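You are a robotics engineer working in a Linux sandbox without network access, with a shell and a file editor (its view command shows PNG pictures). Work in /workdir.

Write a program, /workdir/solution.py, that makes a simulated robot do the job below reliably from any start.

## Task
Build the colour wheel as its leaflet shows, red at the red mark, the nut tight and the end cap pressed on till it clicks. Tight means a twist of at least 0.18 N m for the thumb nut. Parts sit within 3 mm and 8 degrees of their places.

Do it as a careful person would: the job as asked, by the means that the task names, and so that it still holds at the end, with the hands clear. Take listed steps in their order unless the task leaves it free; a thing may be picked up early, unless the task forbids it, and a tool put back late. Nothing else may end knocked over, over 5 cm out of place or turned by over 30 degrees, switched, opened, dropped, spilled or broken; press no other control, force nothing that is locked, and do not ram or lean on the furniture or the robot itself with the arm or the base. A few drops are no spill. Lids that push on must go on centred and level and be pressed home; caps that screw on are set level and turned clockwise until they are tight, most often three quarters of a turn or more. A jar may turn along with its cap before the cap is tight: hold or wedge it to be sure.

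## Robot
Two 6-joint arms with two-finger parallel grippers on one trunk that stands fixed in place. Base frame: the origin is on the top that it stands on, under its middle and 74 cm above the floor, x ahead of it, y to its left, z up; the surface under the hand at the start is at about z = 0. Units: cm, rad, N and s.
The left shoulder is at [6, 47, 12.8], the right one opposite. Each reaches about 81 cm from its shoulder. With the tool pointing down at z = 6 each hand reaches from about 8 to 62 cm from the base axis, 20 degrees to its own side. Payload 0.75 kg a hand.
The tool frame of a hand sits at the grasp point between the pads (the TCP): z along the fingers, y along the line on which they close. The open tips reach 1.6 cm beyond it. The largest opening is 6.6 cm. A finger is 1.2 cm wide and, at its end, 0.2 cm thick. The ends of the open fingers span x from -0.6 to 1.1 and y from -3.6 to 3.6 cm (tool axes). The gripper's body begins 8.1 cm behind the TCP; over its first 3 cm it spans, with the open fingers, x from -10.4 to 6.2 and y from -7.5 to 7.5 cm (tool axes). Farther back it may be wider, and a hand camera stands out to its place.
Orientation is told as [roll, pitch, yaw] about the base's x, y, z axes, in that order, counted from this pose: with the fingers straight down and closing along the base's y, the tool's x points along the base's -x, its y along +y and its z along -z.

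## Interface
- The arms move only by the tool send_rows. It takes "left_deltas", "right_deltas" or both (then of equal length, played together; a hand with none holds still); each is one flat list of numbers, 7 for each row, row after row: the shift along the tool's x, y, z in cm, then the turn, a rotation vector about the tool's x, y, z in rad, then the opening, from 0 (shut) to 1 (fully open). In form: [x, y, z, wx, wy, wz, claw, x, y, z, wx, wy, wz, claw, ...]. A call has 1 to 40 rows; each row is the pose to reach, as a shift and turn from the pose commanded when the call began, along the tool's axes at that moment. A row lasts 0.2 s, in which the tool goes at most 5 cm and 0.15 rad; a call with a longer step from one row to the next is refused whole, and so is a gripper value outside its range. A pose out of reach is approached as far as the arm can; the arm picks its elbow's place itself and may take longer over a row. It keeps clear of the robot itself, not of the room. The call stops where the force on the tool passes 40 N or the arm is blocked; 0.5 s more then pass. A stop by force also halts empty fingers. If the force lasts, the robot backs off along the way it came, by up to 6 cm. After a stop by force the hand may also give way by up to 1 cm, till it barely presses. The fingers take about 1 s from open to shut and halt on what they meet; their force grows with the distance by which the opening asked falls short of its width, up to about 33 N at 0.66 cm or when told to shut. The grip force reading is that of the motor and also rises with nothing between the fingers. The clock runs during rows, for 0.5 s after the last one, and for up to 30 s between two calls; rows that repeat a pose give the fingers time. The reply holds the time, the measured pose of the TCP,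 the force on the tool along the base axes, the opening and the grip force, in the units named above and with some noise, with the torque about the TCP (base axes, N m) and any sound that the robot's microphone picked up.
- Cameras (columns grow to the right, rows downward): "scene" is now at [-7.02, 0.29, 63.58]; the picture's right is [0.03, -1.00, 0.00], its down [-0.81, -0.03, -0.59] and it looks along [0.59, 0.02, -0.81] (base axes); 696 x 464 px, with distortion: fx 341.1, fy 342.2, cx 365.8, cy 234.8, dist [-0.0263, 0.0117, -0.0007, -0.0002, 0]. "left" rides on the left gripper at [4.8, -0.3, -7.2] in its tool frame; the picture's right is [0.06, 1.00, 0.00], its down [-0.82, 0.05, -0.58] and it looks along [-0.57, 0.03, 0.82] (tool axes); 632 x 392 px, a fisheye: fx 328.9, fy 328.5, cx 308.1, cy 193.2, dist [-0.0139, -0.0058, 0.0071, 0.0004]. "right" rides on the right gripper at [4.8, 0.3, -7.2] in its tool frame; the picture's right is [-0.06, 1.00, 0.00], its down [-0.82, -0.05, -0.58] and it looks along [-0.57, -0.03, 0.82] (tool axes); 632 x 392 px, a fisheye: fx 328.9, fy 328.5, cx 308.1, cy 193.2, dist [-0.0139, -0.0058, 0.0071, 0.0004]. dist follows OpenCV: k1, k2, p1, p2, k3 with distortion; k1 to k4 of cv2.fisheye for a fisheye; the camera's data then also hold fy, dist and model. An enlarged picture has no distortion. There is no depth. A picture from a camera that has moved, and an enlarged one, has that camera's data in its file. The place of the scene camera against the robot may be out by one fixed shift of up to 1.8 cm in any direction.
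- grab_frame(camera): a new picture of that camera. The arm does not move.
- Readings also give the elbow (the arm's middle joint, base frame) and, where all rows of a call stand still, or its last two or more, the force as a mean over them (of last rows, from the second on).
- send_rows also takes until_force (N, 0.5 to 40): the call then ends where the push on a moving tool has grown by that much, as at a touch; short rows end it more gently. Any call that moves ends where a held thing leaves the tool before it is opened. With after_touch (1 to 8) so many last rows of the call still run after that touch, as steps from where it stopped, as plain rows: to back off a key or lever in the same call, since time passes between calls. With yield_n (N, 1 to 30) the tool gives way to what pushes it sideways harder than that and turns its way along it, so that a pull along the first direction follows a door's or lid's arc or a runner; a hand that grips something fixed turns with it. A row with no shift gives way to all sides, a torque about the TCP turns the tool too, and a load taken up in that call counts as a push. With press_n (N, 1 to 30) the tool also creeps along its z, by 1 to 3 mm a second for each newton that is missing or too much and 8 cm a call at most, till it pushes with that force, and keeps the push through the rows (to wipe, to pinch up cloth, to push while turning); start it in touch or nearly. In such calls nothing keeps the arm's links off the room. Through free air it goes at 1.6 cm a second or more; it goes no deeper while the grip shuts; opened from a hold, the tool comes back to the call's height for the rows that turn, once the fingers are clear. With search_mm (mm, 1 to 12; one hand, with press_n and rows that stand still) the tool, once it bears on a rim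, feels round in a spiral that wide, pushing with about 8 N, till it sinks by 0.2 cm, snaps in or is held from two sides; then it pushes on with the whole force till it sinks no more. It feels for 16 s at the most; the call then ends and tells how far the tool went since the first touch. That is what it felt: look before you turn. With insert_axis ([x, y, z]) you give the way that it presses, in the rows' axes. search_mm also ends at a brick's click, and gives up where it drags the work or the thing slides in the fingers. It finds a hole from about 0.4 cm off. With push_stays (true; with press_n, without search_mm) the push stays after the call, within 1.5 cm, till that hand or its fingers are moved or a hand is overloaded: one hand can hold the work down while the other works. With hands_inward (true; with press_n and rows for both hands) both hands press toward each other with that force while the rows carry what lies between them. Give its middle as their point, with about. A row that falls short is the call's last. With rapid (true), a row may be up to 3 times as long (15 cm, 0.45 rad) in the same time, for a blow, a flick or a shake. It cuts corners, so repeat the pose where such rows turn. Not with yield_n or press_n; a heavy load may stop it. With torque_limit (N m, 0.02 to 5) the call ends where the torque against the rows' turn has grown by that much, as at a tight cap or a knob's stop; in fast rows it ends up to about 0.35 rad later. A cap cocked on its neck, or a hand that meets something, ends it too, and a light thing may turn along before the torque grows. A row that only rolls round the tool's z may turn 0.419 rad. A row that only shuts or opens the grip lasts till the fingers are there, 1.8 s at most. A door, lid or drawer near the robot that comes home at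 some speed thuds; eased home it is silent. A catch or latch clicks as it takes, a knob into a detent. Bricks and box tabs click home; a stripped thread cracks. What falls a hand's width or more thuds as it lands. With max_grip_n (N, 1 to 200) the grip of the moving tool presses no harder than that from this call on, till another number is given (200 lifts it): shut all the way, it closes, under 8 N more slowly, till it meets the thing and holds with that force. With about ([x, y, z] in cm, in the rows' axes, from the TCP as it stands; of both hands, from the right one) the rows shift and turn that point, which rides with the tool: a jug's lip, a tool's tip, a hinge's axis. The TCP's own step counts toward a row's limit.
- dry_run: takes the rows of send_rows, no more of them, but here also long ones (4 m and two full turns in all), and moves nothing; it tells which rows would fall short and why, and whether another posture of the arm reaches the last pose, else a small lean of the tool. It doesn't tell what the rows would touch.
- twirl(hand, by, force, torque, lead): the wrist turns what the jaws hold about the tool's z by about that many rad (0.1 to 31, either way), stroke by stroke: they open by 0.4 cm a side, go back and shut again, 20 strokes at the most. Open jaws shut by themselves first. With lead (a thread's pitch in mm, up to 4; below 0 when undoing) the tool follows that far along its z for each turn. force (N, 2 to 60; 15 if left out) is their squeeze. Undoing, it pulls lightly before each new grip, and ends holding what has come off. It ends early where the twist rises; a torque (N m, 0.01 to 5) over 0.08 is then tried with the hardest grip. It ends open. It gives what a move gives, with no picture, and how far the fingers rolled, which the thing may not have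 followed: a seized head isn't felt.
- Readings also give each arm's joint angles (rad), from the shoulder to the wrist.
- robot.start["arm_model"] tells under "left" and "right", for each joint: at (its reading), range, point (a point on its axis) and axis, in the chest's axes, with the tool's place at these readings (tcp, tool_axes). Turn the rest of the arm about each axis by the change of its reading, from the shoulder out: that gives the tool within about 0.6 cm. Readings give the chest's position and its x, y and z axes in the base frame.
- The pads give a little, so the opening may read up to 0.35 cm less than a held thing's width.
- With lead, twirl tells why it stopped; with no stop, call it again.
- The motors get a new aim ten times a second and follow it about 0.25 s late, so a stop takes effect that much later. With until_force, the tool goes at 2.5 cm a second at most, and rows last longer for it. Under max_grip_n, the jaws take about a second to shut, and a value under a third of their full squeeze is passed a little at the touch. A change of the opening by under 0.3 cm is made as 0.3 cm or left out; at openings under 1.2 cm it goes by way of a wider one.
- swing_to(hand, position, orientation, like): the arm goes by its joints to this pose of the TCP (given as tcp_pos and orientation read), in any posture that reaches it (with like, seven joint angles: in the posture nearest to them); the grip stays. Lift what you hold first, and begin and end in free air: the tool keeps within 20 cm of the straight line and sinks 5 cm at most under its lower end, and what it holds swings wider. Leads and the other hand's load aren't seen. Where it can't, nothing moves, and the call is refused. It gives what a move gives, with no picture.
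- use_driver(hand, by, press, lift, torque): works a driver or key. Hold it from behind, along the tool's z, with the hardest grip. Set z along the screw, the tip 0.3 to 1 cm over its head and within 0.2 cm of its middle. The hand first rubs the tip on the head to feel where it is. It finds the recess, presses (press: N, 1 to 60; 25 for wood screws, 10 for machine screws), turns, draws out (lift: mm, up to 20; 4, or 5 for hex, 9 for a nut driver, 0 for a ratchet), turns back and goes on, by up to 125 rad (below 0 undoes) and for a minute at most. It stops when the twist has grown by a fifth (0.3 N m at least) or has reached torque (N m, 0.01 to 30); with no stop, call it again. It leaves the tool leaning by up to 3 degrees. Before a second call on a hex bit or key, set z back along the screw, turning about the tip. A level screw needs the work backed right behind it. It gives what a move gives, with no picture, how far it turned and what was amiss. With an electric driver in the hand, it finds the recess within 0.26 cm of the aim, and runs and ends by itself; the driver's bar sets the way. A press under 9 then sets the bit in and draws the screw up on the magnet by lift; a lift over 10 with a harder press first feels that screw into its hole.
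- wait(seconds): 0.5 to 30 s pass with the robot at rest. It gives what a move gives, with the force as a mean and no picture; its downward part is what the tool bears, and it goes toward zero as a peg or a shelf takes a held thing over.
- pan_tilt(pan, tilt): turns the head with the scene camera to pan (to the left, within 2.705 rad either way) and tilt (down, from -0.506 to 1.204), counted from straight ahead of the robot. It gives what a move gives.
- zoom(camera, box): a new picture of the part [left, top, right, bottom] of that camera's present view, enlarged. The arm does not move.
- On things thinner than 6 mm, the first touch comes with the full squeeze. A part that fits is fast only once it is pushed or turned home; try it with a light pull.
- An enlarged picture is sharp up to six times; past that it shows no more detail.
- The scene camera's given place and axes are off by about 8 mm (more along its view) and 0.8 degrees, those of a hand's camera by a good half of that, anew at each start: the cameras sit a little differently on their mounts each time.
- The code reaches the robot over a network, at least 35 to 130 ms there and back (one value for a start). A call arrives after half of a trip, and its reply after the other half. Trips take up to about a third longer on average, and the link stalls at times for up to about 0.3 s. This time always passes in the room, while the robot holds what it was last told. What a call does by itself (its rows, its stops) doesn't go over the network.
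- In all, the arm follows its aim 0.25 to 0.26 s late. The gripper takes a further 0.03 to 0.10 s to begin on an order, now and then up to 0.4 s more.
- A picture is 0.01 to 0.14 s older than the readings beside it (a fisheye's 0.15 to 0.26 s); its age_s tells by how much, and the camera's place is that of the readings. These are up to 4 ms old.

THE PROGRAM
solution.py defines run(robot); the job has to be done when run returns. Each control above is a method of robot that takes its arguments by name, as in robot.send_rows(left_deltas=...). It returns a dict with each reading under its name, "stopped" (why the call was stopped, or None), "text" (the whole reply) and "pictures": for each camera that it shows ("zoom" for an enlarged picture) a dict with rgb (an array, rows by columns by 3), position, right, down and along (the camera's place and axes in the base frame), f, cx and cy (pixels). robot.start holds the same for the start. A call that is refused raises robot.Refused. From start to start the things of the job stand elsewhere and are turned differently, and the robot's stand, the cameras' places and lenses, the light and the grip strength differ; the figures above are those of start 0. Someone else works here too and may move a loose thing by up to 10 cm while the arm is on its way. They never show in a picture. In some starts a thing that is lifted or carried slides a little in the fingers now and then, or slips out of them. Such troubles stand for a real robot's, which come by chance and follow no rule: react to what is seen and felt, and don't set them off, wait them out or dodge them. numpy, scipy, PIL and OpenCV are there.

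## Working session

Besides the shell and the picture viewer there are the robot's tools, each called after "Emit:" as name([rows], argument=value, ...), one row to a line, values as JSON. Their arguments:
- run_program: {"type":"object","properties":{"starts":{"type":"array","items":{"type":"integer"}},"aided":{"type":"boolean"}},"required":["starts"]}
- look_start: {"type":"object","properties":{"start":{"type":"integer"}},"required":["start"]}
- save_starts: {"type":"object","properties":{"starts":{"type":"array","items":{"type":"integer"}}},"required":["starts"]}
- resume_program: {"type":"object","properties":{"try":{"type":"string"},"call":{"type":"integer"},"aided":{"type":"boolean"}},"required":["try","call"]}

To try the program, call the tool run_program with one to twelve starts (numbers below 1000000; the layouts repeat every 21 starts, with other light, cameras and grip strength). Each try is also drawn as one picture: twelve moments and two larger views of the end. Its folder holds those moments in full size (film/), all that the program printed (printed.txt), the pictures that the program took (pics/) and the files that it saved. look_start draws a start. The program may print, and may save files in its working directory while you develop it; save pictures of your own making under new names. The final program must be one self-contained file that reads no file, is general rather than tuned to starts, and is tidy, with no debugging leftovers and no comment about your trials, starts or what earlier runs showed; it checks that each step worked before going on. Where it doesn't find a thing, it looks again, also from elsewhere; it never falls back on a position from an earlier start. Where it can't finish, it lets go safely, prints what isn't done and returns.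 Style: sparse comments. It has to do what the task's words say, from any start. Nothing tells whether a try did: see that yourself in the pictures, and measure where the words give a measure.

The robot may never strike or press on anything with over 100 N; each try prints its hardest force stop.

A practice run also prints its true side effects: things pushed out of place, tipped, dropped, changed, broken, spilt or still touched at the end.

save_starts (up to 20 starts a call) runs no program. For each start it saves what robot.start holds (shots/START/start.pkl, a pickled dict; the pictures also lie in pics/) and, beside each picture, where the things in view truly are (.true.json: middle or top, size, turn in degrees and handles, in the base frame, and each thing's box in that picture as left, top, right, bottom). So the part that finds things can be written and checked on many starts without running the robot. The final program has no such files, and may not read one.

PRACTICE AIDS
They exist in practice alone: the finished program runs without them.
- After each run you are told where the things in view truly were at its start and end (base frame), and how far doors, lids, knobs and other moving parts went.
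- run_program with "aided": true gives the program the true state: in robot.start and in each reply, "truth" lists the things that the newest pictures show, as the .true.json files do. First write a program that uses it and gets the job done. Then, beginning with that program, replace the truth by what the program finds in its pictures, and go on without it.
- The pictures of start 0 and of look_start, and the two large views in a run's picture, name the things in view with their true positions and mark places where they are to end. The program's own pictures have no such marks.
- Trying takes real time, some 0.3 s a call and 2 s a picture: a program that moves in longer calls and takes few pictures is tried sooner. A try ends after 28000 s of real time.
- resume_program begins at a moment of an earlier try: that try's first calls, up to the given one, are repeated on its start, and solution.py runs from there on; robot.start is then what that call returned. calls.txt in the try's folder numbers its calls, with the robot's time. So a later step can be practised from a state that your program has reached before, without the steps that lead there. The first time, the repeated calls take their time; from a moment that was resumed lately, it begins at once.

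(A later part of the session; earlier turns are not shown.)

```bash
cd /workdir/dev; cat src/f_build.py | sed -n 1,430p
```

```text
# ---------------------------------------------------------------- the job

RELAY, SHOVE = 7, 5
CRUISE, THREAD, TWIST = 3.3, 6.2, 0.18
OVER_POST = POST_TOP + TIP + 1
NUT_GRIP, NUT_BEAR = 2.0, 6


class Builder:
    def __init__(self, robot):
        self.robot, self.setback = robot, (Trouble, robot.Refused, np.linalg.LinAlgError)
        self.arms = [Arm(robot, side) for side in ("right", "left")]
        self.parts, self.placed = leaflet(), []
        self.wheel, self.wheel_lost = np.eye(4), False
        self.lens = self.base = self.white = self.table = None
        self.active = self.held = self.grip = self.hold = self.aim = self.twist = None

    # -------- looking

    def overview(self):
        view = View(self.robot.grab_frame(camera="scene")["pictures"]["scene"])
        self.lens = view
        if self.base is not None:
            view.pose, view.white = self.base @ view.stated, self.white
        return view

    def close_up(self, centre, half):
        """An enlarged scene picture of a patch of the table."""
        corners = [(centre[0] + sx * half[0], centre[1] + sy * half[1], BOARD) for sx in (-1, 1) for sy in (-1, 1)]
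        uv = np.clip(self.lens.project(apply(inv(self.base @ self.lens.stated), corners)), 0, self.lens.size - 1)
        view = View(self.robot.zoom(camera="scene", box=[int(x) for x in (*uv.min(0), *uv.max(0))])["pictures"]["zoom"])
        view.pose, view.white = self.base @ view.stated, self.white
        return view

    def set_frame(self):
        """Finds the bare wheel and ties the working frame to it. Returns a picture of the table."""
        self.base, self.wheel = None, np.eye(4)
        for pan, tilt in ((0, 1.08), (0.3, 1.0), (-0.3, 1.0)):
            self.robot.pan_tilt(pan=pan, tilt=tilt)
            view = self.overview()
            T, share = find_wheel(view, inv(view.stated) @ pose(33, 0, -TABLE), 15)
            if share > 0.5:
                break
        else:
            raise Trouble("the wheel's base was not found")
        self.base = inv(view.stated @ T)
        near = self.close_up((0, 0), (13, 13))
        T, _, _ = near.fit_wheel(inv(near.pose), [], (1, 1, 1, 0.05, 0.05, 0.05), (8, 4, 3, 2))
        self.base, self.white = inv(near.stated @ T), bare_face(near, T)
        view.pose, view.white = self.base @ view.stated, self.white
        for arm in self.arms:
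            arm.base = self.base
        return view

    def follow_wheel(self):
        """Looks for the wheel from the head. True if it has been moved."""
        view = self.overview()
        T, share = find_wheel(view, inv(view.pose) @ self.wheel, 13, self.fitted())
        note("follow", unpose(view.pose @ T), share)
        if share < 0.4:
            raise Trouble("the wheel's base was not found")
        found = pose(*(view.pose @ T)[:2, 3], rz=yaw_of(view.pose @ T))
        moved, self.wheel_lost = apart(found, self.wheel, 2) > 0.7, False
        if moved:
            self.wheel = found
        return moved

    def find(self, views, part, guess=None):
        """How well a part fits at its likeliest place in some views, and its pose there."""
        built = [(shape, self.wheel @ seat) for shape, seat in self.fitted()]
        self.table.surface = self.table.heights([(WHEEL, self.wheel), *built], 0, self.table.floor)
        views = [(view.without([(POST, self.wheel)]), *rest) for view, *rest in views]
        fit, T = locate(views, part, self.table, guess)
        note("found", part.name, fit, None if T is None else unpose(T))
        return fit, T

    def survey(self, part, views, on_wheel=False):
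        """Looks for a part, but not where other things are known to be or where it was sought in vain."""
        vain = [(part.shape, T) for T in part.missed if sum(apart(T, other, 2) < 3 for other in part.missed) > 1]
        alike = [(other.shape, self.wheel @ other.seat) for other in self.placed if other.colour[0] < -1]
        known = self.loose(part) + alike * (part.shape is CAP) if on_wheel else self.things(part)
        views = [(view.without(known + vain), *rest) for view, *rest in views]
        return self.find(views, part)

    def whole_table(self):
        return [(self.close_up((x, y), (18, 21)), (x, y), (14, 17), BOARD) for x in (-18, 9) for y in (-31, 2, 35)]

    def calibrate(self, arm):
        """Looks at the wheel from several sides to learn how the arm and its camera really sit."""
        x, y, _ = apply(arm.base, arm.shoulder)
        sightings, fingers = [], []
        for side, distance, height, turn, lean, roll in ((0, 11, 15, 0, 0, 0), (-0.7, 9, 12, -1.3, 0.1, 0.2),
                                                         (0.7, 9, 12, 1.3, 0.1, -0.2), (0, 7, 12, 0, 0.25, 0),
                                                         (0, 19, 7, 0, 0.05, 0), (0, 12, 11, 0, -0.25, 0)):
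            toward = pose(rz=np.arctan2(y, x))
            goal = toward @ pose(*polar(distance, side, height), rz=turn + PI) @ pose(rx=roll, ry=-lean) @ DOWN
            while arm.posture(goal)[0] < 1:
                goal[:3, 3] += 0.5 * toward[:3, 0]
            arm.swing(goal)
            view = arm.look()
            if sightings:
                T, share, _ = view.fit_wheel(inv(view.pose), [], (1, 1, 1, 0.05, 0.05, 0.05), (40, 20, 10, 5, 3, 2))
            if not sightings or share < 0.6:
                T, share = find_wheel(view, inv(view.pose), 7)
            if share < 0.5:
                continue
            if not sightings:
                arm.base, arm.white = inv(view.pose @ T) @ arm.base, bare_face(view, T)
            sightings.append((arm.q, inv(arm.mount) @ view.mount @ T))
            errors = arm.calibrate(sightings)
            if len(sightings) > 3:
                rows = finger_edges(arm.width)
                T, share, _ = view.fit(inv(view.mount), lambda T: (rows, 0 * view.levels),
                                       (0.15, 0.15, 0.15, 1e-4, 1e-4, 1e-4), (14, 7, 4, 2), faint=0.1)
                if share > 0.7:
                    fingers.append(inv(T)[:3, 3])
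        if len(sightings) < 4:
            raise Trouble(f"the {arm.side} hand's camera did not find the wheel")
        errors = arm.calibrate(sightings, np.median(fingers, 0) if fingers else None)
        note("calib", arm.side, errors, unpose(inv(arm.base)), np.degrees(arm.offsets), unpose(arm.mount @ inv(arm.stated_mount)), len(fingers))

    def sight_wheel(self, view, *new):
        guess = inv(view.pose) @ self.wheel
        for spread, spans in ((0.2, (10, 5, 3, 2)), (1.0, (45, 22, 11, 5, 3, 2))):
            sigma = (spread, spread, 0.15, 0.004, 0.004, spread / 10)
            T, share, count = view.fit_wheel(guess, self.fitted(*new), sigma, spans)
            note("wheel", unpose(view.pose @ T), share, count)
            if share > 0.5 and count > 40:
                self.wheel = view.pose @ T
                return
        self.wheel_lost = True
        raise Trouble("the wheel's base is not where it was")

    def sight_on_wheel(self, view, part):
        """The pose of a part if a picture shows it at its seat or on the post, else None."""
        shape, wheel, levels = part.shape, inv(view.pose) @ self.wheel, np.zeros_like(view.levels)
        for other in sorted(self.placed, key=lambda other: other.top):
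            if other is not part and other.top >= part.top:
                view.cover(other.shape, wheel @ other.seat, 1 + 10 * (other.top - part.top), levels)
        if shape is not CAP:
            view.cover(disc(POST_RADIUS, POST_TOP, foot=part.top), wheel, 100, levels, margin=2)
        view.levels = np.maximum(view.levels, levels)
        guesses, sigma = [part.seat], (0.15, 0.15, 0.2, 0.03, 0.03, 0.08)
        if shape in (NUT, CAP):
            guesses, sigma = [part.seat, raised(part.seat, 0.6)], (0.3 if shape is NUT else 0.1,) * 2 + (0.3, 0.02, 0.02, 0.02)
        elif shape is POINTER:
            guesses = [part.seat @ pose(rz=turn) for turn in sorted(np.arange(-7, 8) * 0.21, key=abs)]
        best = 0.4, None
        for guess in guesses:
            T, share, _ = view.fit_shape(shape, wheel @ guess, sigma, (24, 12, 6, 3, 2))
            note("on wheel", part.name, unpose(inv(wheel @ part.seat) @ T), share, colour_match(view, part, T))
            best = max(best, (share * colour_match(view, part, T) ** 0.5, view.pose @ T), key=first)
            if best[0] > 0.75:
                break
        return best[1]

    def on_post(self, T):
        x, y, z = (inv(self.wheel) @ T)[:3, 3]
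        return np.hypot(x, y) < 0.8 and z < POST_TOP - 0.2

    def arrived(self, part):
        """Whether a part was last seen at its seat or, if it needs more than setting down, on the post."""
        if part.lies is None or part.shape in (NUT, CAP):
            return part.lies is not None and self.on_post(part.lies)
        seat = self.wheel @ part.seat
        off = unpose(inv(seat) @ nearest_turn(part.shape, part.lies, seat))
        return norm(off[:2]) < 0.3 and abs(off[2]) < 0.55 and norm(off[3:]) < 0.11

    # -------- getting about

    def fitted(self, *new):
        return [(part.shape, part.seat) for part in (*self.placed, *new)]

    def loose(self, without):
        return [(part.shape, part.lies) for part in self.parts if part.lies is not None and part is not without]

    def things(self, without):
        built = [(shape, self.wheel @ seat) for shape, seat in self.fitted()]
        return [(WHEEL, self.wheel), (POST, self.wheel), *built, *self.table.robot, *self.loose(without)]

    def obstacles(self, without, margins=(0.25, 1.0)):
        return [self.table.heights(self.things(without), margin) for margin in margins]

    def park(self, arm):
        goal = arm.base @ pose(28, arm.shoulder[1], 24) @ DOWN
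        if self.active is arm:
            self.travel(arm, goal)
        else:
            arm.swing(goal)

    def use(self, arm):
        if self.active not in (None, arm):
            self.park(self.active)
        self.active = arm

    def go_over(self, place, z):
        """Brings the handier arm upright over a place, with open jaws."""
        grip, heights = grips(NUT)[0], self.obstacles(None)
        place = pose(*place[:2], z - grip.tool[2, 3])[None]
        ways = [(*self.effort(arm, grip, place, 0.5, heights), arm) for arm in self.arms]
        _, turned, arm = min(ways, key=lambda way: way[0][0] - 0.5 * (way[2] is self.active))
        self.use(arm)
        arm.claw, self.aim = 1.0, turned[0] @ grip.tool
        self.travel(arm, self.aim)
        return arm

    def waypoints(self, arm, goal):
        """Joint positions: the present one, the goal's, and others over them and round the wheel."""
        start, middle = arm.tool, arm.tool_at((arm.q + arm.need(goal)) / 2)
        stops = []
        for end, rise, pull in itertools.product((start, goal), (0, 1.5, 3, 5, 8, 11), (0, 4)):
            inward = apply(arm.base, arm.shoulder)[:2] - end[:2, 3]
            stops += [pose(*inward * pull / norm(inward), rise) @ end] * (rise + pull > 0)
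        for T, (radius, z), angle in itertools.product((middle, goal), ((8, 8), (14, 7.5)), np.arange(8) * PI / 4):
            stops.append(frame(T[:3, :3].T, apply(self.wheel, polar(radius, angle, z))))
        return [arm.q, arm.need(goal)] + [q for q in map(arm.joints, stops) if q is not None]

    def travel(self, arm, goal):
        """Takes the hand, with what it holds, to a goal by a short way that leaves room."""
        points = [BODY] + [finger_hull(side, width)[::2].reshape(-1, 3)
                           for side in (-1, 1) for width in (arm.width, arm.width if self.held else FULL_OPEN)]
        if self.held:
            points += [apply(self.hold, share * self.held.shape.solid[::2]) for share in (0.5, 1)]
        points, joints = np.vstack(points), self.waypoints(arm, goal)
        margins = (0, 0.5, 1, 1.5, 2)
        maps = list(zip(margins, self.obstacles(self.held, margins)))
        stops = np.array([arm.tool_at(q) for q in joints])

        def room(poses):
            cloud = apply(poses, points)
            return np.max([np.minimum(margin, self.table.clearance(heights, cloud)) for margin, heights in maps], 0)

        def risk(a, b):
            count = int(1.5 * apart(stops[a], stops[b])) + 2
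            poses = np.array([arm.tool_at(q) for q in np.linspace(joints[a], joints[b], count)])
            away = apart(poses[:, None], stops[:2], 2)
            lack = np.minimum((at_ends + 0.3 * away).min(1), 2) - room(poses)
            low = np.minimum(CRUISE - apply(poses, points)[..., 2].min(1), away.min(1) - 1.5)
            return 40 * max(lack.max() - 0.2, 0) ** 2 + 20 * max(lack.max() - 0.2, 0) + 5 * max(low.max(), 0)

        at_ends, checked = room(stops[:2]), {}
        cost = apart(stops[:, None], stops) + 2
        for _ in range(8):
            while True:
                before, way = dijkstra(cost, indices=0, return_predecessors=True)[1], [1]
                while way[0]:
                    way.insert(0, before[way[0]])
                legs = list(zip(way, way[1:]))
                if all(leg in checked for leg in legs):
                    break
                for leg in set(legs) - set(checked):
                    checked[leg] = risk(*leg)
                    cost[leg] += checked[leg]
            note("way", [int(i) for i in way], [round(checked[leg]) for leg in legs], len(checked))
            if max(checked[leg] for leg in legs) > 110:
                break
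            if arm.allows(*stops[way[1:]]):
                return arm.swing(*stops[way[1:]])
            cost[way[:-1], way[1:]] += 25
        raise Trouble(f"the {arm.side} hand has no free way")

    # -------- planning

    def effort(self, arm, grip, places, rise, heights, fingers=True, rest=np.eye(4)):
        """How awkward it is to hold a shape at each of some places and to lift it, and its best turn there."""
        turned = places[:, None] @ grip.turns
        T = turned @ rest @ grip.tool
        cost = (arm.strain(T) + arm.strain(raised(T, rise))) / 2
        T = T[cost < np.inf]
        room, berth = self.table.clearance(heights[1], apply(T, BODY)), arm.berth(T, grip.opening)
        extra = np.where((room > 0.3) & (berth > -0.8), 2 / (0.2 + abs(room)) + 3 * np.maximum(0, 2 - berth) ** 2, np.inf)
        if fingers:
            tips = np.vstack([finger_hull(side, grip.opening)[:12:2].reshape(-1, 3) for side in (-1, 1)])
            extra += 20 * np.maximum(0, -self.table.clearance(heights[0], apply(T, tips)))
        cost[cost < np.inf] += extra
        return cost.min(1), turned[np.arange(len(places)), cost.argmin(1)]

    def plans(self, part):
        """Ways to go on with a part, the easiest first: to its seat, to a free spot, or with a push."""
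        shape, heights = part.shape, self.obstacles(part)
        over = shape.height + 1 if shape.spin > PI else POST_TOP + 1 - part.seat[2, 3]
        ways = list(itertools.product(self.arms, grips(shape)))
        puts = {way: self.effort(*way, (self.wheel @ part.seat)[None], over, heights, False)
                for way in ways if not way[1].rough}
        puts = {way: (put + way[1].unfit, target) for way, (put, target) in puts.items()}
        takes = {way: self.effort(*way, part.lies[None], 4, heights) for way in puts}
        found = [(way[1].cost + takes[way][0][0] + put[0], *way, takes[way][1][0], inv(self.wheel) @ target[0], self.fit)
                 for way, (put, target) in puts.items()]
        if min(map(first, found)) > 14:
            takes = {way: self.effort(*way, part.lies[None], 4, heights) for way in ways}
            easiest = sorted(ways, key=lambda way: way[1].cost + takes[way][0][0])[:10]
            spots = self.spots(shape, heights[1])
            stops = {way: self.effort(*way, spots, 4, heights) for way in dict.fromkeys([*easiest, *puts])}
            onward = np.min([way[1].cost + stops[way][0] + put for way, (put, _) in puts.items()], 0)
            onward = RELAY + np.minimum(onward, RELAY + np.min(
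                [way[1].cost + stops[way][0] + (stops[way][0] + onward).min() for way in puts], 0))
            for way in stops:
                total = way[1].cost + takes[way][0][0] + stops[way][0] + onward
                found.append((total.min(), *way, takes[way][1][0], stops[way][1][total.argmin()], self.set_down))
            best, take = min(map(first, found)), easiest[0][1].cost + takes[easiest[0]][0][0]
            if (take > 12 or best == np.inf) and not self.on_post(part.lies):
                after = best - take if best < np.inf else 0
                found += [(SHOVE + cost + after, *rest) for cost, *rest in self.shoves(part, ways, heights)]
        return sorted((plan for plan in found if plan[0] < np.inf), key=first)

    def plans_to_right(self, part):
        """Ways to take a part that has tipped over and to put it down upright, the easiest first."""
        shape, heights, found = part.shape, self.obstacles(part), []
        places = np.array([part.lies, part.lies @ shape.reversed])
        takes = {way: self.effort(*way, places, 4, heights) for way in itertools.product(self.arms, rightings(shape))}
        for arm, grip in sorted(takes, key=lambda way: way[1].cost + takes[way][0].min())[:16]:
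            take, sources = takes[arm, grip]
            put, spot = self.free_spot(arm, grip, shape, heights, part.lies)
            found.append((grip.cost + take.min() + put, arm, grip, sources[take.argmin()], spot, self.set_down))
        return sorted((plan for plan in found if plan[0] < np.inf), key=first)

    def free_spot(self, arm, grip, shape, heights, near):
        """How awkward it is to put down a shape, and the best spot for it."""
        costs, spots = self.effort(arm, grip, self.spots(shape, heights[1]), 4, heights, rest=grip.rest)
        costs += 0.1 * norm((spots - near)[:, :2, 3], axis=1)
        costs += np.maximum(0, RIM + 6 - norm((spots - self.wheel)[:, :2, 3], axis=1))
        return next(((costs[i], spots[i]) for i in costs.argsort()[:20]
                     if arm.joints(spots[i] @ grip.rest @ grip.tool) is not None), (np.inf, near))

    def shoves(self, part, ways, heights):
        """Plans that shove a part to where it is easier to take, allowing for a turn that is not foreseen."""
        shape, lies = part.shape, part.lies
        results = np.array([[lies @ pushes[0].result @ pose(rz=a) for a in (0, -0.25, 0.25)] for pushes in strokes(shape)])
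        later = np.min([way[1].cost + self.effort(*way, results.reshape(-1, 4, 4), 4, heights)[0] for way in ways], 0)
        later, results = np.minimum(later, 45).reshape(-1, 3).mean(1), results[:, 0]
        later += 0.7 * (norm((results - self.wheel)[:, :2, 3], axis=1) - norm((lies - self.wheel)[:2, 3]))
        later += 20 * np.maximum(0, -0.3 - self.table.clearance(heights[0], apply(results, shape.outline)))
        for arm, (pushes, result, onward) in itertools.product(self.arms, zip(strokes(shape), results, later)):
            tools = np.array([push.tool for push in pushes])
            costs = np.max([self.effort(arm, BARE_HAND, at @ tools, 4, heights)[0] for at in (lies, lies @ pushes[0].shift)], 0)
            costs += [push.cost for push in pushes]
            yield costs.min() + onward, arm, pushes[costs.argmin()], lies, result, None

    def spots(self, shape, heights):
        """Poses in which a shape would lie flat and free."""
        spots = np.array([pose(x, y, self.table.at(self.table.floor, np.array([x, y])))
                          for x, y in itertools.product(np.arange(-20, 12, 2.0), np.arange(-26, 32, 2.0))])
        turns = np.array([pose(rz=yaw) for yaw in np.arange(0, max(shape.spin, 0.01), PI / 8)])
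        spots = (spots[:, None] @ turns).reshape(-1, 4, 4)
        under = self.table.at(heights, apply(spots, np.vstack([shape.outline[::2], 0.5 * shape.outline[::4]])))
        return spots[(under == spots[:, 2, 3:]).all(1)]

    def choose(self, part):
        """The easiest plan that the arm can begin without meeting the robot itself."""
        for _ in range(12):
            plans = self.plans_to_right(part) if tipped(part.lies) else self.plans(part)
            if not plans:
                break
            cost, arm, grip, source, target, then = plans[0]
            self.use(arm)
            arm.claw, self.aim = 1.0, source @ grip.tool
            if arm.berth(self.aim, FULL_OPEN) < 2:
                arm.jaws(grip.opening)
            if arm.allows(raised(self.aim, 4), self.aim):
                note("plan", part.name, cost, arm.side, unpose(grip.tool @ DOWN), unpose(source), unpose(target), then and then.__name__, arm.berth(self.aim, grip.opening))
                return grip, source, target, then
            note("refused", unpose(grip.tool @ DOWN), arm.side, arm.berth(self.aim, grip.opening))
            arm.setbacks.append((self.aim, 30))
        part.missed.append(part.lies)
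        part.lies = None
        raise Trouble(f"no hand can bring the {part.name} to its place")

    # -------- picking up

    def approach(self, part, grip, source):
        """Looks at a part from ever nearer and lowers the fingers beside it. False if the plan has to be made anew."""
        arm, shape = self.active, part.shape
        self.travel(arm, raised(source @ grip.tool, 4))
        view = arm.look()
        foot = BOARD if norm((source - self.wheel)[:2, 3]) > RIM + 2 else source[2, 3]
        part.lies = (self.sight_on_wheel(view, part) if self.on_post(source)
                     else best_of([self.find([(view, source[:2, 3], (3, 3), foot)], part, source)], 0.48))
        if part.lies is None:
            part.missed.append(source)
            raise Trouble(f"the {part.name} is not where it was")
        part.lies = nearest_turn(shape, part.lies, source)
        goal = part.lies @ grip.tool
        if self.arrived(part) or apart(source, part.lies) > 3 or any(arm.joints(raised(goal, z)) is None for z in (0, 3)):
            return False
        if arm.berth(goal, arm.width) < 2 and not arm.allows(goal):
            return False
        if not arm.glide(raised(goal, shape.depth + 0.8), 1.0):
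            raise Trouble(f"the hand was stopped over the {part.name}")
        view = arm.look()
        sigma = 0.2, 0.2, 0.08, 0.02, 0.02, 0.04
        T, share, _ = view.fit_shape(shape, inv(view.pose) @ part.lies, sigma, (12, 6, 3, 2), part.lies[:3, :3])
        note("close", unpose(view.pose @ T), share, colour_match(view, part, T))
        if share * colour_match(view, part, T) ** 0.5 < 0.35:
            raise Trouble(f"the {part.name} was lost from sight")
        part.lies = nearest_turn(shape, view.pose @ T, source)
        arm.jaws(grip.opening)
        self.reach_down(part, part.lies @ grip.tool)
        return True

    def reach_down(self, part, goal):
        arm = self.active
        arm.settle(raised(goal, part.shape.depth + 0.6), 0.15, 0.4, tries=2)
        arm.glide(raised(goal, 0.25), 0.4)
        for _ in range(3):
            if (0.06 < -arm.miss(goal)[2] < 0.9 or arm.miss(goal)[2] > 0.25) and arm.push < 10:
                arm.glide(goal)
        note("at grip", unpose(inv(goal) @ arm.tool), arm.push)
        if arm.push > 10:
            arm.ease()
        if abs(arm.miss(goal)[2]) > 0.35:
            raise Trouble(f"the fingers did not get down beside the {part.name}")

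    def shove(self, part, push, source):
        arm = self.active
        arm.jaws(0)
        self.travel(arm, raised(source @ push.tool, 3))
        self.reach_down(part, source @ push.tool)
        arm.glide(source @ push.shift @ push.tool, 0.3)
        arm.glide(source @ pose(*0.8 * push.shift[:3, 3]) @ push.tool)
        arm.rise(3)

    def take(self, part, grip):
        arm = self.active
        hold = inv(arm.tool) @ part.lies
        arm.jaws(0)
        note("width", arm.width, arm.reply[arm.side + "_grip_force"])
        if not holds(arm, grip):
            part.lies = None
            raise Trouble(f"the {part.name} was not gripped")
        hold[1, 3] = inv(grip.tool)[1, 3]
```

```bash
cd /workdir/dev; cat src/f_build.py | sed -n 430,830p; cat src/g_run.py
```

```text
        hold[1, 3] = inv(grip.tool)[1, 3]
        self.held, self.grip, self.hold, part.lies = part, grip, hold, None
        self.lift()

    def lift(self):
        on_post = self.on_post(self.active.tool @ self.hold)
        self.active.rise(POST_TOP + 1 - self.height if on_post else 2)

    # -------- putting down

    def inspect(self, view):
        """Measures how the part sits in the hand, and masks it in the picture. True if the hold is still good."""
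        arm, part, grip = self.active, self.held, self.grip
        if not holds(arm, grip):
            raise Trouble(f"the {part.name} slipped out")
        guess = inv(view.mount) @ self.hold
        sigma = (0.3, 0.3, 0.2, 0.08, 0.08, 0.08) if grip.rough else (0.3, 0.05, 0.15, 0.02, 0.05, 0.03)
        T, share, count = view.fit_shape(part.shape, guess, sigma, (16, 8, 4, 3, 2))
        if share < 0.75:
            pads = inv(view.mount) @ pose(PAD_X, 0, TIP - 0.4)
            fits = [view.fit_shape(part.shape, pads @ pose(ry=tilt) @ inv(pads) @ guess, sigma, (16, 8, 4, 3, 2))
                    for tilt in (0.2, -0.2, 0.4, -0.4)]
            fits.append(view.fit_shape(part.shape, guess, np.maximum(sigma, (0.7, 0.1, 0.5, 0, 0.25, 0)), (60, 30, 15, 8, 4, 3, 2)))
            best = max(fits, key=lambda fit: fit[1] * fit[2])
            T, share, count = best if best[1] * best[2] > 1.25 * share * count else (T, share, count)
        note("hold", unpose(inv(guess) @ T), share, count)
        if share < 0.45:
            return False
        view.cover(part.shape, T, HIDDEN, margin=3)
        self.hold = view.mount @ T @ pose(rz=0 if part.shape.spin else -yaw_of(inv(guess) @ T))
        slid = unpose(grip.tool @ self.hold)
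        return abs(slid[0]) < 0.8 and -0.45 < slid[2] < 0.5 and norm(slid[3:]) < 0.15

    def let_go(self, clearance, rise):
        arm = self.active
        arm.jaws(self.grip.width + clearance)
        if tilt_of(self.grip.rest):
            arm.glide(arm.tool @ pose(z=-2.5), 0.3)
        arm.rise(rise)
        if arm.squeeze > 8:
            raise Trouble(f"the {self.held.name} stuck in the fingers")
        self.held.last, self.held = arm.tool, None

    def set_down(self, spot):
        arm, part, rest = self.active, self.held, spot @ self.grip.rest
        self.travel(arm, raised(rest, 2.5) @ self.grip.tool)
        self.inspect(arm.look())
        goal = rest @ inv(self.hold)
        if arm.joints(raised(goal, 2)) is None or tilt_of(self.grip.rest):
            goal = rest @ self.grip.tool
        lowest = np.vstack([apply(self.hold, part.shape.solid), *(finger_hull(side, arm.width)[0] for side in (-1, 1))])
        goal = raised(goal, spot[2, 3] - apply(goal, lowest)[:, 2].min())
        arm.glide(raised(goal, 0.5))
        arm.glide(raised(goal, -0.2), 0.2, free=False)
        part.lies = at_height(arm.tool @ self.hold @ inv(self.grip.rest), spot[2, 3])
        note("set down", unpose(inv(rest) @ arm.tool @ self.hold), arm.push)
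        self.let_go(1.2, 3)

    def put_aside(self):
        """Sets the held part down level on a free spot, however it now sits in the fingers."""
        actual, heights = copy.copy(self.grip), self.obstacles(self.held)
        actual.tool = self.grip.tool if tilt_of(self.grip.rest) else inv(self.hold)
        for grip in (actual, self.grip):
            cost, spot = self.free_spot(self.active, grip, self.held.shape, heights, self.active.tool)
            if cost < np.inf:
                self.grip = grip
                return self.set_down(spot)
        raise Trouble(f"there is no room for the {self.held.name}")

    def over(self, seat, z, out=0.0):
        """The tool's pose that holds the part at a height z over the wheel, and out from its seat."""
        return self.wheel @ at_height(seat, z) @ pose(y=out) @ inv(self.hold)

    @property
    def height(self):
        return (inv(self.wheel) @ self.active.tool @ self.hold)[2, 3]

    def lower(self, z):
        self.active.glide(raised(self.active.tool, z - self.height), 0.15, free=False)

    def take_aim(self, seat, z, out=0.0):
        """Brings the part over its seat and looks at both."""
        arm = self.active
        for _ in range(3):
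            if norm(arm.miss(self.over(seat, z, out))[:2]) > 1:
                self.travel(arm, self.over(seat, z, out))
            else:
                arm.glide(self.over(seat, z, out))
            view = arm.look()
            if not self.inspect(view):
                raise Trouble(f"the {self.held.name} slid in the fingers")
            self.sight_wheel(view)
            if norm(arm.miss(self.over(seat, z, out))) < 1:
                return
        raise Trouble(f"the {self.held.name} did not get over its place")

    def fit_block(self, seat):
        """Lowers a block between its neighbours, a little outward where there is room, and then onto its pegs."""
        arm, shape = self.active, self.held.shape
        between = 1.3 if shape is COLOUR_BLOCK else 1.8
        for _ in range(4):
            self.take_aim(seat, shape.height + 0.9, 0.3)
            arm.glide(self.over(seat, shape.height + 0.4, 0.3), 0.3)
            arm.settle(self.over(seat, shape.height + 0.4, 0.3), 0.15, 0.25, self.hold[:3, 3], 3)
            note("over", self.off(seat))
            arm.glide(self.over(seat, between + 0.1, 0.3), 0.3)
            note("between", self.off(seat))
            if self.height > between + 0.6:
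                continue
            arm.glide(self.over(seat, between), 0.15)
            arm.settle(self.over(seat, between), 0.08, 0.25, self.hold[:3, 3], 4)
            note("aimed", self.off(seat))
            self.lower(0.3)
            note("in", self.off(seat))
            if PEG_TOP - 0.3 < self.height < PEG_TOP:
                arm.bear(5)
            if self.height > PEG_TOP - 0.3:
                arm.search(6, 3)
                note("searched", self.off(seat))
            if 0.05 < self.height <= PEG_TOP - 0.3:
                self.lower(-0.25)
                note("down", self.off(seat))
            if self.height < 0.25:
                return self.let_go(0.4, 3 if shape is COLOUR_BLOCK else POST_TOP - 1)
            arm.rise(shape.height + 0.6 - self.height)
        raise Trouble(f"the {self.held.name} did not go onto its pegs")

    def thread(self, seat):
        """Starts the held part on the post. Feeling for it may tilt the part, so gentle tries come first."""
        arm, aim = self.active, seat
        for attempt in range(8):
            self.take_aim(aim, POST_TOP + 1)
            arm.glide(self.over(aim, POST_TOP + 0.35), 0.3)
            arm.settle(self.over(aim, POST_TOP + 0.35), 0.08, 0.25, self.hold[:3, 3], 4)
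            note("aimed", self.off(seat))
            self.lower(POST_TOP - 0.5)
            if POST_TOP - 0.35 < self.height < POST_TOP - 0.15:
                self.lower(POST_TOP - 0.65)
            note("in", self.off(seat), arm.reply[arm.side + "_ft_force"])
            missed = (inv(self.wheel @ seat) @ arm.tool @ self.hold)[:2, 3]
            aim = seat @ pose(*-0.13 * missed / max(norm(missed), 0.15))
            if self.height > POST_TOP - 0.35 and attempt > 3:
                arm.search(4, 4)
                note("searched", self.off(seat), arm.reply[arm.side + "_ft_force"])
            if self.height < POST_TOP - 0.35 and self.threaded(self.inspect):
                return
            arm.rise(POST_TOP + 1 - self.height)
        raise Trouble(f"the {self.held.name} did not go onto the post")

    def threaded(self, mask):
        view = self.active.look()
        mask(view)
        self.sight_wheel(view)
        return self.on_post(self.active.tool @ self.hold)

    def slide_down(self, seat, z):
        arm = self.active
        self.wheel[:2, 3] = (arm.tool @ self.hold)[:2, 3]
        for _ in range(7):
            before = self.height
            if before > z + 0.12:
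                arm.glide(self.over(seat, max(before - 2.5, z - 0.25)), 0.3, free=before > z + 2.5)
                note("slid", self.off(seat), arm.reply[arm.side + "_ft_force"])
            if self.height > before - 0.05:
                break
        if not self.threaded(lambda view: view.cover(self.held.shape, inv(view.mount) @ self.hold, HIDDEN, margin=5)):
            raise Trouble(f"the {self.held.name} went down beside the post")

    def fit(self, seat):
        """Sets the held part on its seat, lets go and looks where it is."""
        arm, part = self.active, self.held
        self.aim = self.wheel @ seat @ self.grip.tool
        if part.shape.spin > PI:
            self.fit_block(seat)
        else:
            self.thread(seat)
            self.slide_down(seat, {NUT: THREAD, CAP: POST_TOP - 0.4}.get(part.shape, seat[2, 3]))
            felt = arm.tool @ self.hold
            self.let_go(1.0, OVER_POST - arm.tool[2, 3])
        view = arm.look()
        self.sight_wheel(view, part)
        part.lies = self.sight_on_wheel(view, part)
        if part.lies is None and part.shape is COLLAR:
            part.lies = felt  # it mirrors the dark gripper and hardly shows against the pointer

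    def grip_nut(self, nut, roll, off_axis):
        """Takes the nut anew, with the wrist rolled back. It turns true on the tool's axis, but holds best mid-pad."""
        arm = self.active
        arm.jaws(NUT.width + 1.4)
        arm.roll(roll, 0.4)
        nut.lies = self.sight_on_wheel(arm.look(), nut)
        if nut.lies is None:
            raise Trouble("the thumb nut was not seen on the post")
        self.wheel[:2, 3] = nut.lies[:2, 3]
        goal = pose(*nut.lies[:3, 3], rz=yaw_of(arm.tool @ DOWN)) @ pose(off_axis, 0, NUT_GRIP) @ DOWN
        if norm(arm.miss(goal)) > 1:
            arm.glide(raised(goal, 0.2))
        arm.settle(goal, 0.15, 0.25, (0, 0, 1), 4)
        arm.jaws(0)
        if abs(arm.width - NUT.width + 0.15) > 0.35:
            raise Trouble("the thumb nut was not gripped")

    def try_twist(self, friction):
        """Turns on in small steps till the nut resists enough or creeps out of the grip. Returns the twist that it held."""
        arm, twists = self.active, [0.0]
        arm.bear(NUT_BEAR)
        start = arm.tool
        for _ in range(14):
            arm.roll(arm.rolled + 0.08, 0.03)
            twists.append(arm.twist - friction)
            if np.mean(twists[-2:]) > TWIST + 0.1 or twists[-1] > 0.36 or norm(arm.miss(start)[:2]) > 0.55:
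                break
        note("tight", np.round(twists, 2).tolist(), friction, arm.miss(start))
        arm.ease()
        return max(np.convolve(twists, (0.5, 0.5)).max(), max(twists) - 0.07)

    def tighten(self, nut):
        """Screws the nut down stroke by stroke, bearing on it so that the wheel's base does not turn along."""
        arm, idle, twists = self.go_over(self.wheel[:2, 3], OVER_POST), [0.1], []
        for _ in range(16):
            self.grip_nut(nut, -ROLL, 0.05)
            arm.bear(NUT_BEAR)
            note("bear", arm.reply[arm.side + "_ft_force"], unpose(inv(self.wheel) @ arm.tool @ DOWN))
            if arm.roll(ROLL, 0.2, torque_limit=0.06):
                idle.append(arm.twist)
                note("stroke", arm.twist, arm.width, arm.reply[arm.side + "_ft_force"], apply(inv(self.wheel) @ arm.tool, (0, 0, 0)))
                arm.ease()
                continue
            self.grip_nut(nut, min(arm.rolled, 1.5), PAD_X - 0.05)
            twists.append(self.try_twist(np.median(idle)))
            self.twist, margin = max(twists), 0.08 if len(twists) < 3 else 0.04
            if self.twist > TWIST + margin and (nut.lies - self.wheel @ nut.seat)[2, 3] < 0.25:
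                arm.jaws(NUT.width + 1.4)
                return arm.rise(OVER_POST - arm.tool[2, 3])
        raise Trouble("the thumb nut did not get tight")

    def press(self, cap):
        """Presses the cap home with the shut fingertips."""
        arm = self.go_over(self.wheel[:2, 3], OVER_POST + 0.7)
        view = arm.look()
        self.sight_wheel(view, cap)
        cap.lies = self.sight_on_wheel(view, cap)
        if cap.lies is None:
            raise Trouble("the end cap was not seen on the post")
        arm.jaws(0)
        top = self.wheel @ cap.seat @ pose(z=CAP_TOP, rz=yaw_of(inv(self.wheel) @ arm.tool @ DOWN)) @ DOWN @ pose(-PAD_X, 0, -TIP)
        arm.settle(raised(top, 0.9), 0.1, 0.25, (PAD_X, 0, TIP), 4)
        arm.glide(raised(arm.tool, arm.miss(top)[2]), 0.2, free=False)
        for force in (12, 19, 26, 33):
            if force == 12 or not self.clicked():
                arm.bear(force)
                note("pressed", unpose(inv(top) @ arm.tool), arm.reply[arm.side + "_ft_force"], arm.width)
        arm.ease()
        arm.rise(1.5)
        arm.jaws(FULL_OPEN)
        cap.lies = self.sight_on_wheel(arm.look(), cap)
        if cap.lies is None or not self.clicked():
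            raise Trouble("the end cap did not click")

    def clicked(self):
        return any(arm.snapped for arm in self.arms)

    def off(self, seat):
        return unpose(inv(self.wheel @ at_height(seat, 0)) @ self.active.tool @ self.hold)

    # -------- step by step

    def seek(self, part):
        """Looks for a part on the table and on the wheel, from the head and then with the hands."""
        if self.active:
            self.park(self.active)
        self.follow_wheel()
        centre = self.wheel[:2, 3]
        fits = [self.survey(part, self.whole_table())]
        if best_of(fits, 0.75) is None:
            fits.append(self.survey(part, [(self.close_up(centre, (16, 16)), centre, (12, 12), PEG_TOP)], True))
        if best_of(fits, 0.75) is None:
            view = self.go_over(centre, OVER_POST + 1).look()
            self.sight_wheel(view)
            fits.append(self.survey(part, [(view, centre, (10, 10), PEG_TOP)], True))
            seated = self.sight_on_wheel(view, part)
            fits.append((0.0 if seated is None else 0.7, seated))
        for x, y in ((-6, -20), (8, -30), (-6, 25), (8, 35)):
            if best_of(fits, 0.35) is None:
                fits.append(self.survey(part, [(self.go_over((x, y), 13).look(), (x, y), (16, 16), BOARD)]))
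        part.lies = best_of(fits, 0.35)
        if part.lies is None:
            part.missed = []
            raise Trouble(f"the {part.name} was not found")

    def attempt(self, part):
        sought = part.lies is None
        if sought:
            self.seek(part)
        if not self.arrived(part):
            part.last = part.lies
            grip, source, target, then = self.choose(part)
            if then is None:
                part.lies = None  # shut fingers hide the part, so the head has to look before and after a push
                if sought:
                    self.shove(part, grip, source)
            elif self.approach(part, grip, source):
                self.take(part, grip)
                then(target)
        if self.arrived(part):
            if part.shape is NUT:
                self.tighten(part)
            elif part.shape is CAP:
                self.press(part)
            part.lies = None
            self.placed.append(part)

    def recover(self):
        """Gets the hand free and empty after a step went wrong."""
        arm = self.active
        if self.held:
            self.held.last = arm.tool
            arm.jaws(0)
        if self.held and holds(arm, self.grip):
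            self.lift()
        else:
            self.held = None
            arm.jaws(max(arm.width + 0.5, arm.claw * FULL_OPEN) if arm.claw else arm.width + 1.2)
            arm.rise(OVER_POST - arm.tool[2, 3])
        if self.wheel_lost:
            arm.rise(OVER_POST + 3 - arm.tool[2, 3])
            self.park(arm)
            self.follow_wheel()
        if self.held:
            self.put_aside()

    def assemble(self, part):
        troubled = False
        for arm in self.arms:
            arm.setbacks, arm.snapped = [], False
        for _ in range(16):
            try:
                if troubled and self.active:
                    self.recover()
                troubled, self.aim = False, None
                self.attempt(part)
            except self.setback as trouble:
                print(f"Trying again: {trouble}")
                note("TROUBLE", trouble)
                troubled = part.upset = True
                if self.aim is not None:
                    self.active.setbacks.append((self.aim, 3))
            if part in self.placed:
                return
        raise Trouble(f"the {part.name} could not be fitted")

    def prepare(self):
        """Calibrates both arms on the wheel, anew if it is moved meanwhile, and finds the parts."""
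        for _ in range(3):
            try:
                for arm in self.arms:
                    self.park(arm)
                view = self.set_frame()
                for arm in self.arms:
                    self.calibrate(arm)
                    self.park(arm)
                if not self.follow_wheel():
                    self.table = Table(view, self.arms[0].base, [arm.shoulder for arm in self.arms])
                    views = self.whole_table()
                    for part in self.parts:
                        part.lies = best_of([self.survey(part, views)], 0.35)
                    return
            except Trouble as trouble:
                print(f"Trying again: {trouble}")
        raise Trouble("the arms could not be calibrated")

    def withdraw(self):
        """Sets down what is still held and takes the hand clear."""
        for step in (self.recover, self.recover, lambda: self.park(self.active)) if self.active else ():
            try:
                step()
            except self.setback as trouble:
                print(f"While withdrawing: {trouble}")


def best_of(fits, enough):
    fit, T = max(fits, key=first)
    return T if fit > enough else None


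def holds(arm, grip):
    return abs(arm.width - grip.width + 0.1) < 0.4


def nearest_turn(shape, T, like):
    """The same pose of a symmetric shape, turned as nearly like another as can be."""
    T = T @ shape.reversed if T[:3, 2] @ like[:3, 2] < 0 else T
    turn = yaw_of(inv(T) @ like)
    return T @ pose(rz=shape.spin * round(turn / shape.spin) if shape.spin else turn)
def run(robot):
    builder = Builder(robot)
    try:
        builder.prepare()
        for part in builder.parts:
            builder.assemble(part)
            print(f"Fitted: {part.name}")
        builder.park(builder.active)
    except builder.setback as trouble:
        print(f"Giving up: {trouble}")
        builder.withdraw()
    missing = [part.name for part in builder.parts if part not in builder.placed]
    print("Not done: " + ", ".join(missing) if missing
          else f"Done: the nut held a twist of {builder.twist:.2f} N m and the end cap clicked.")
```

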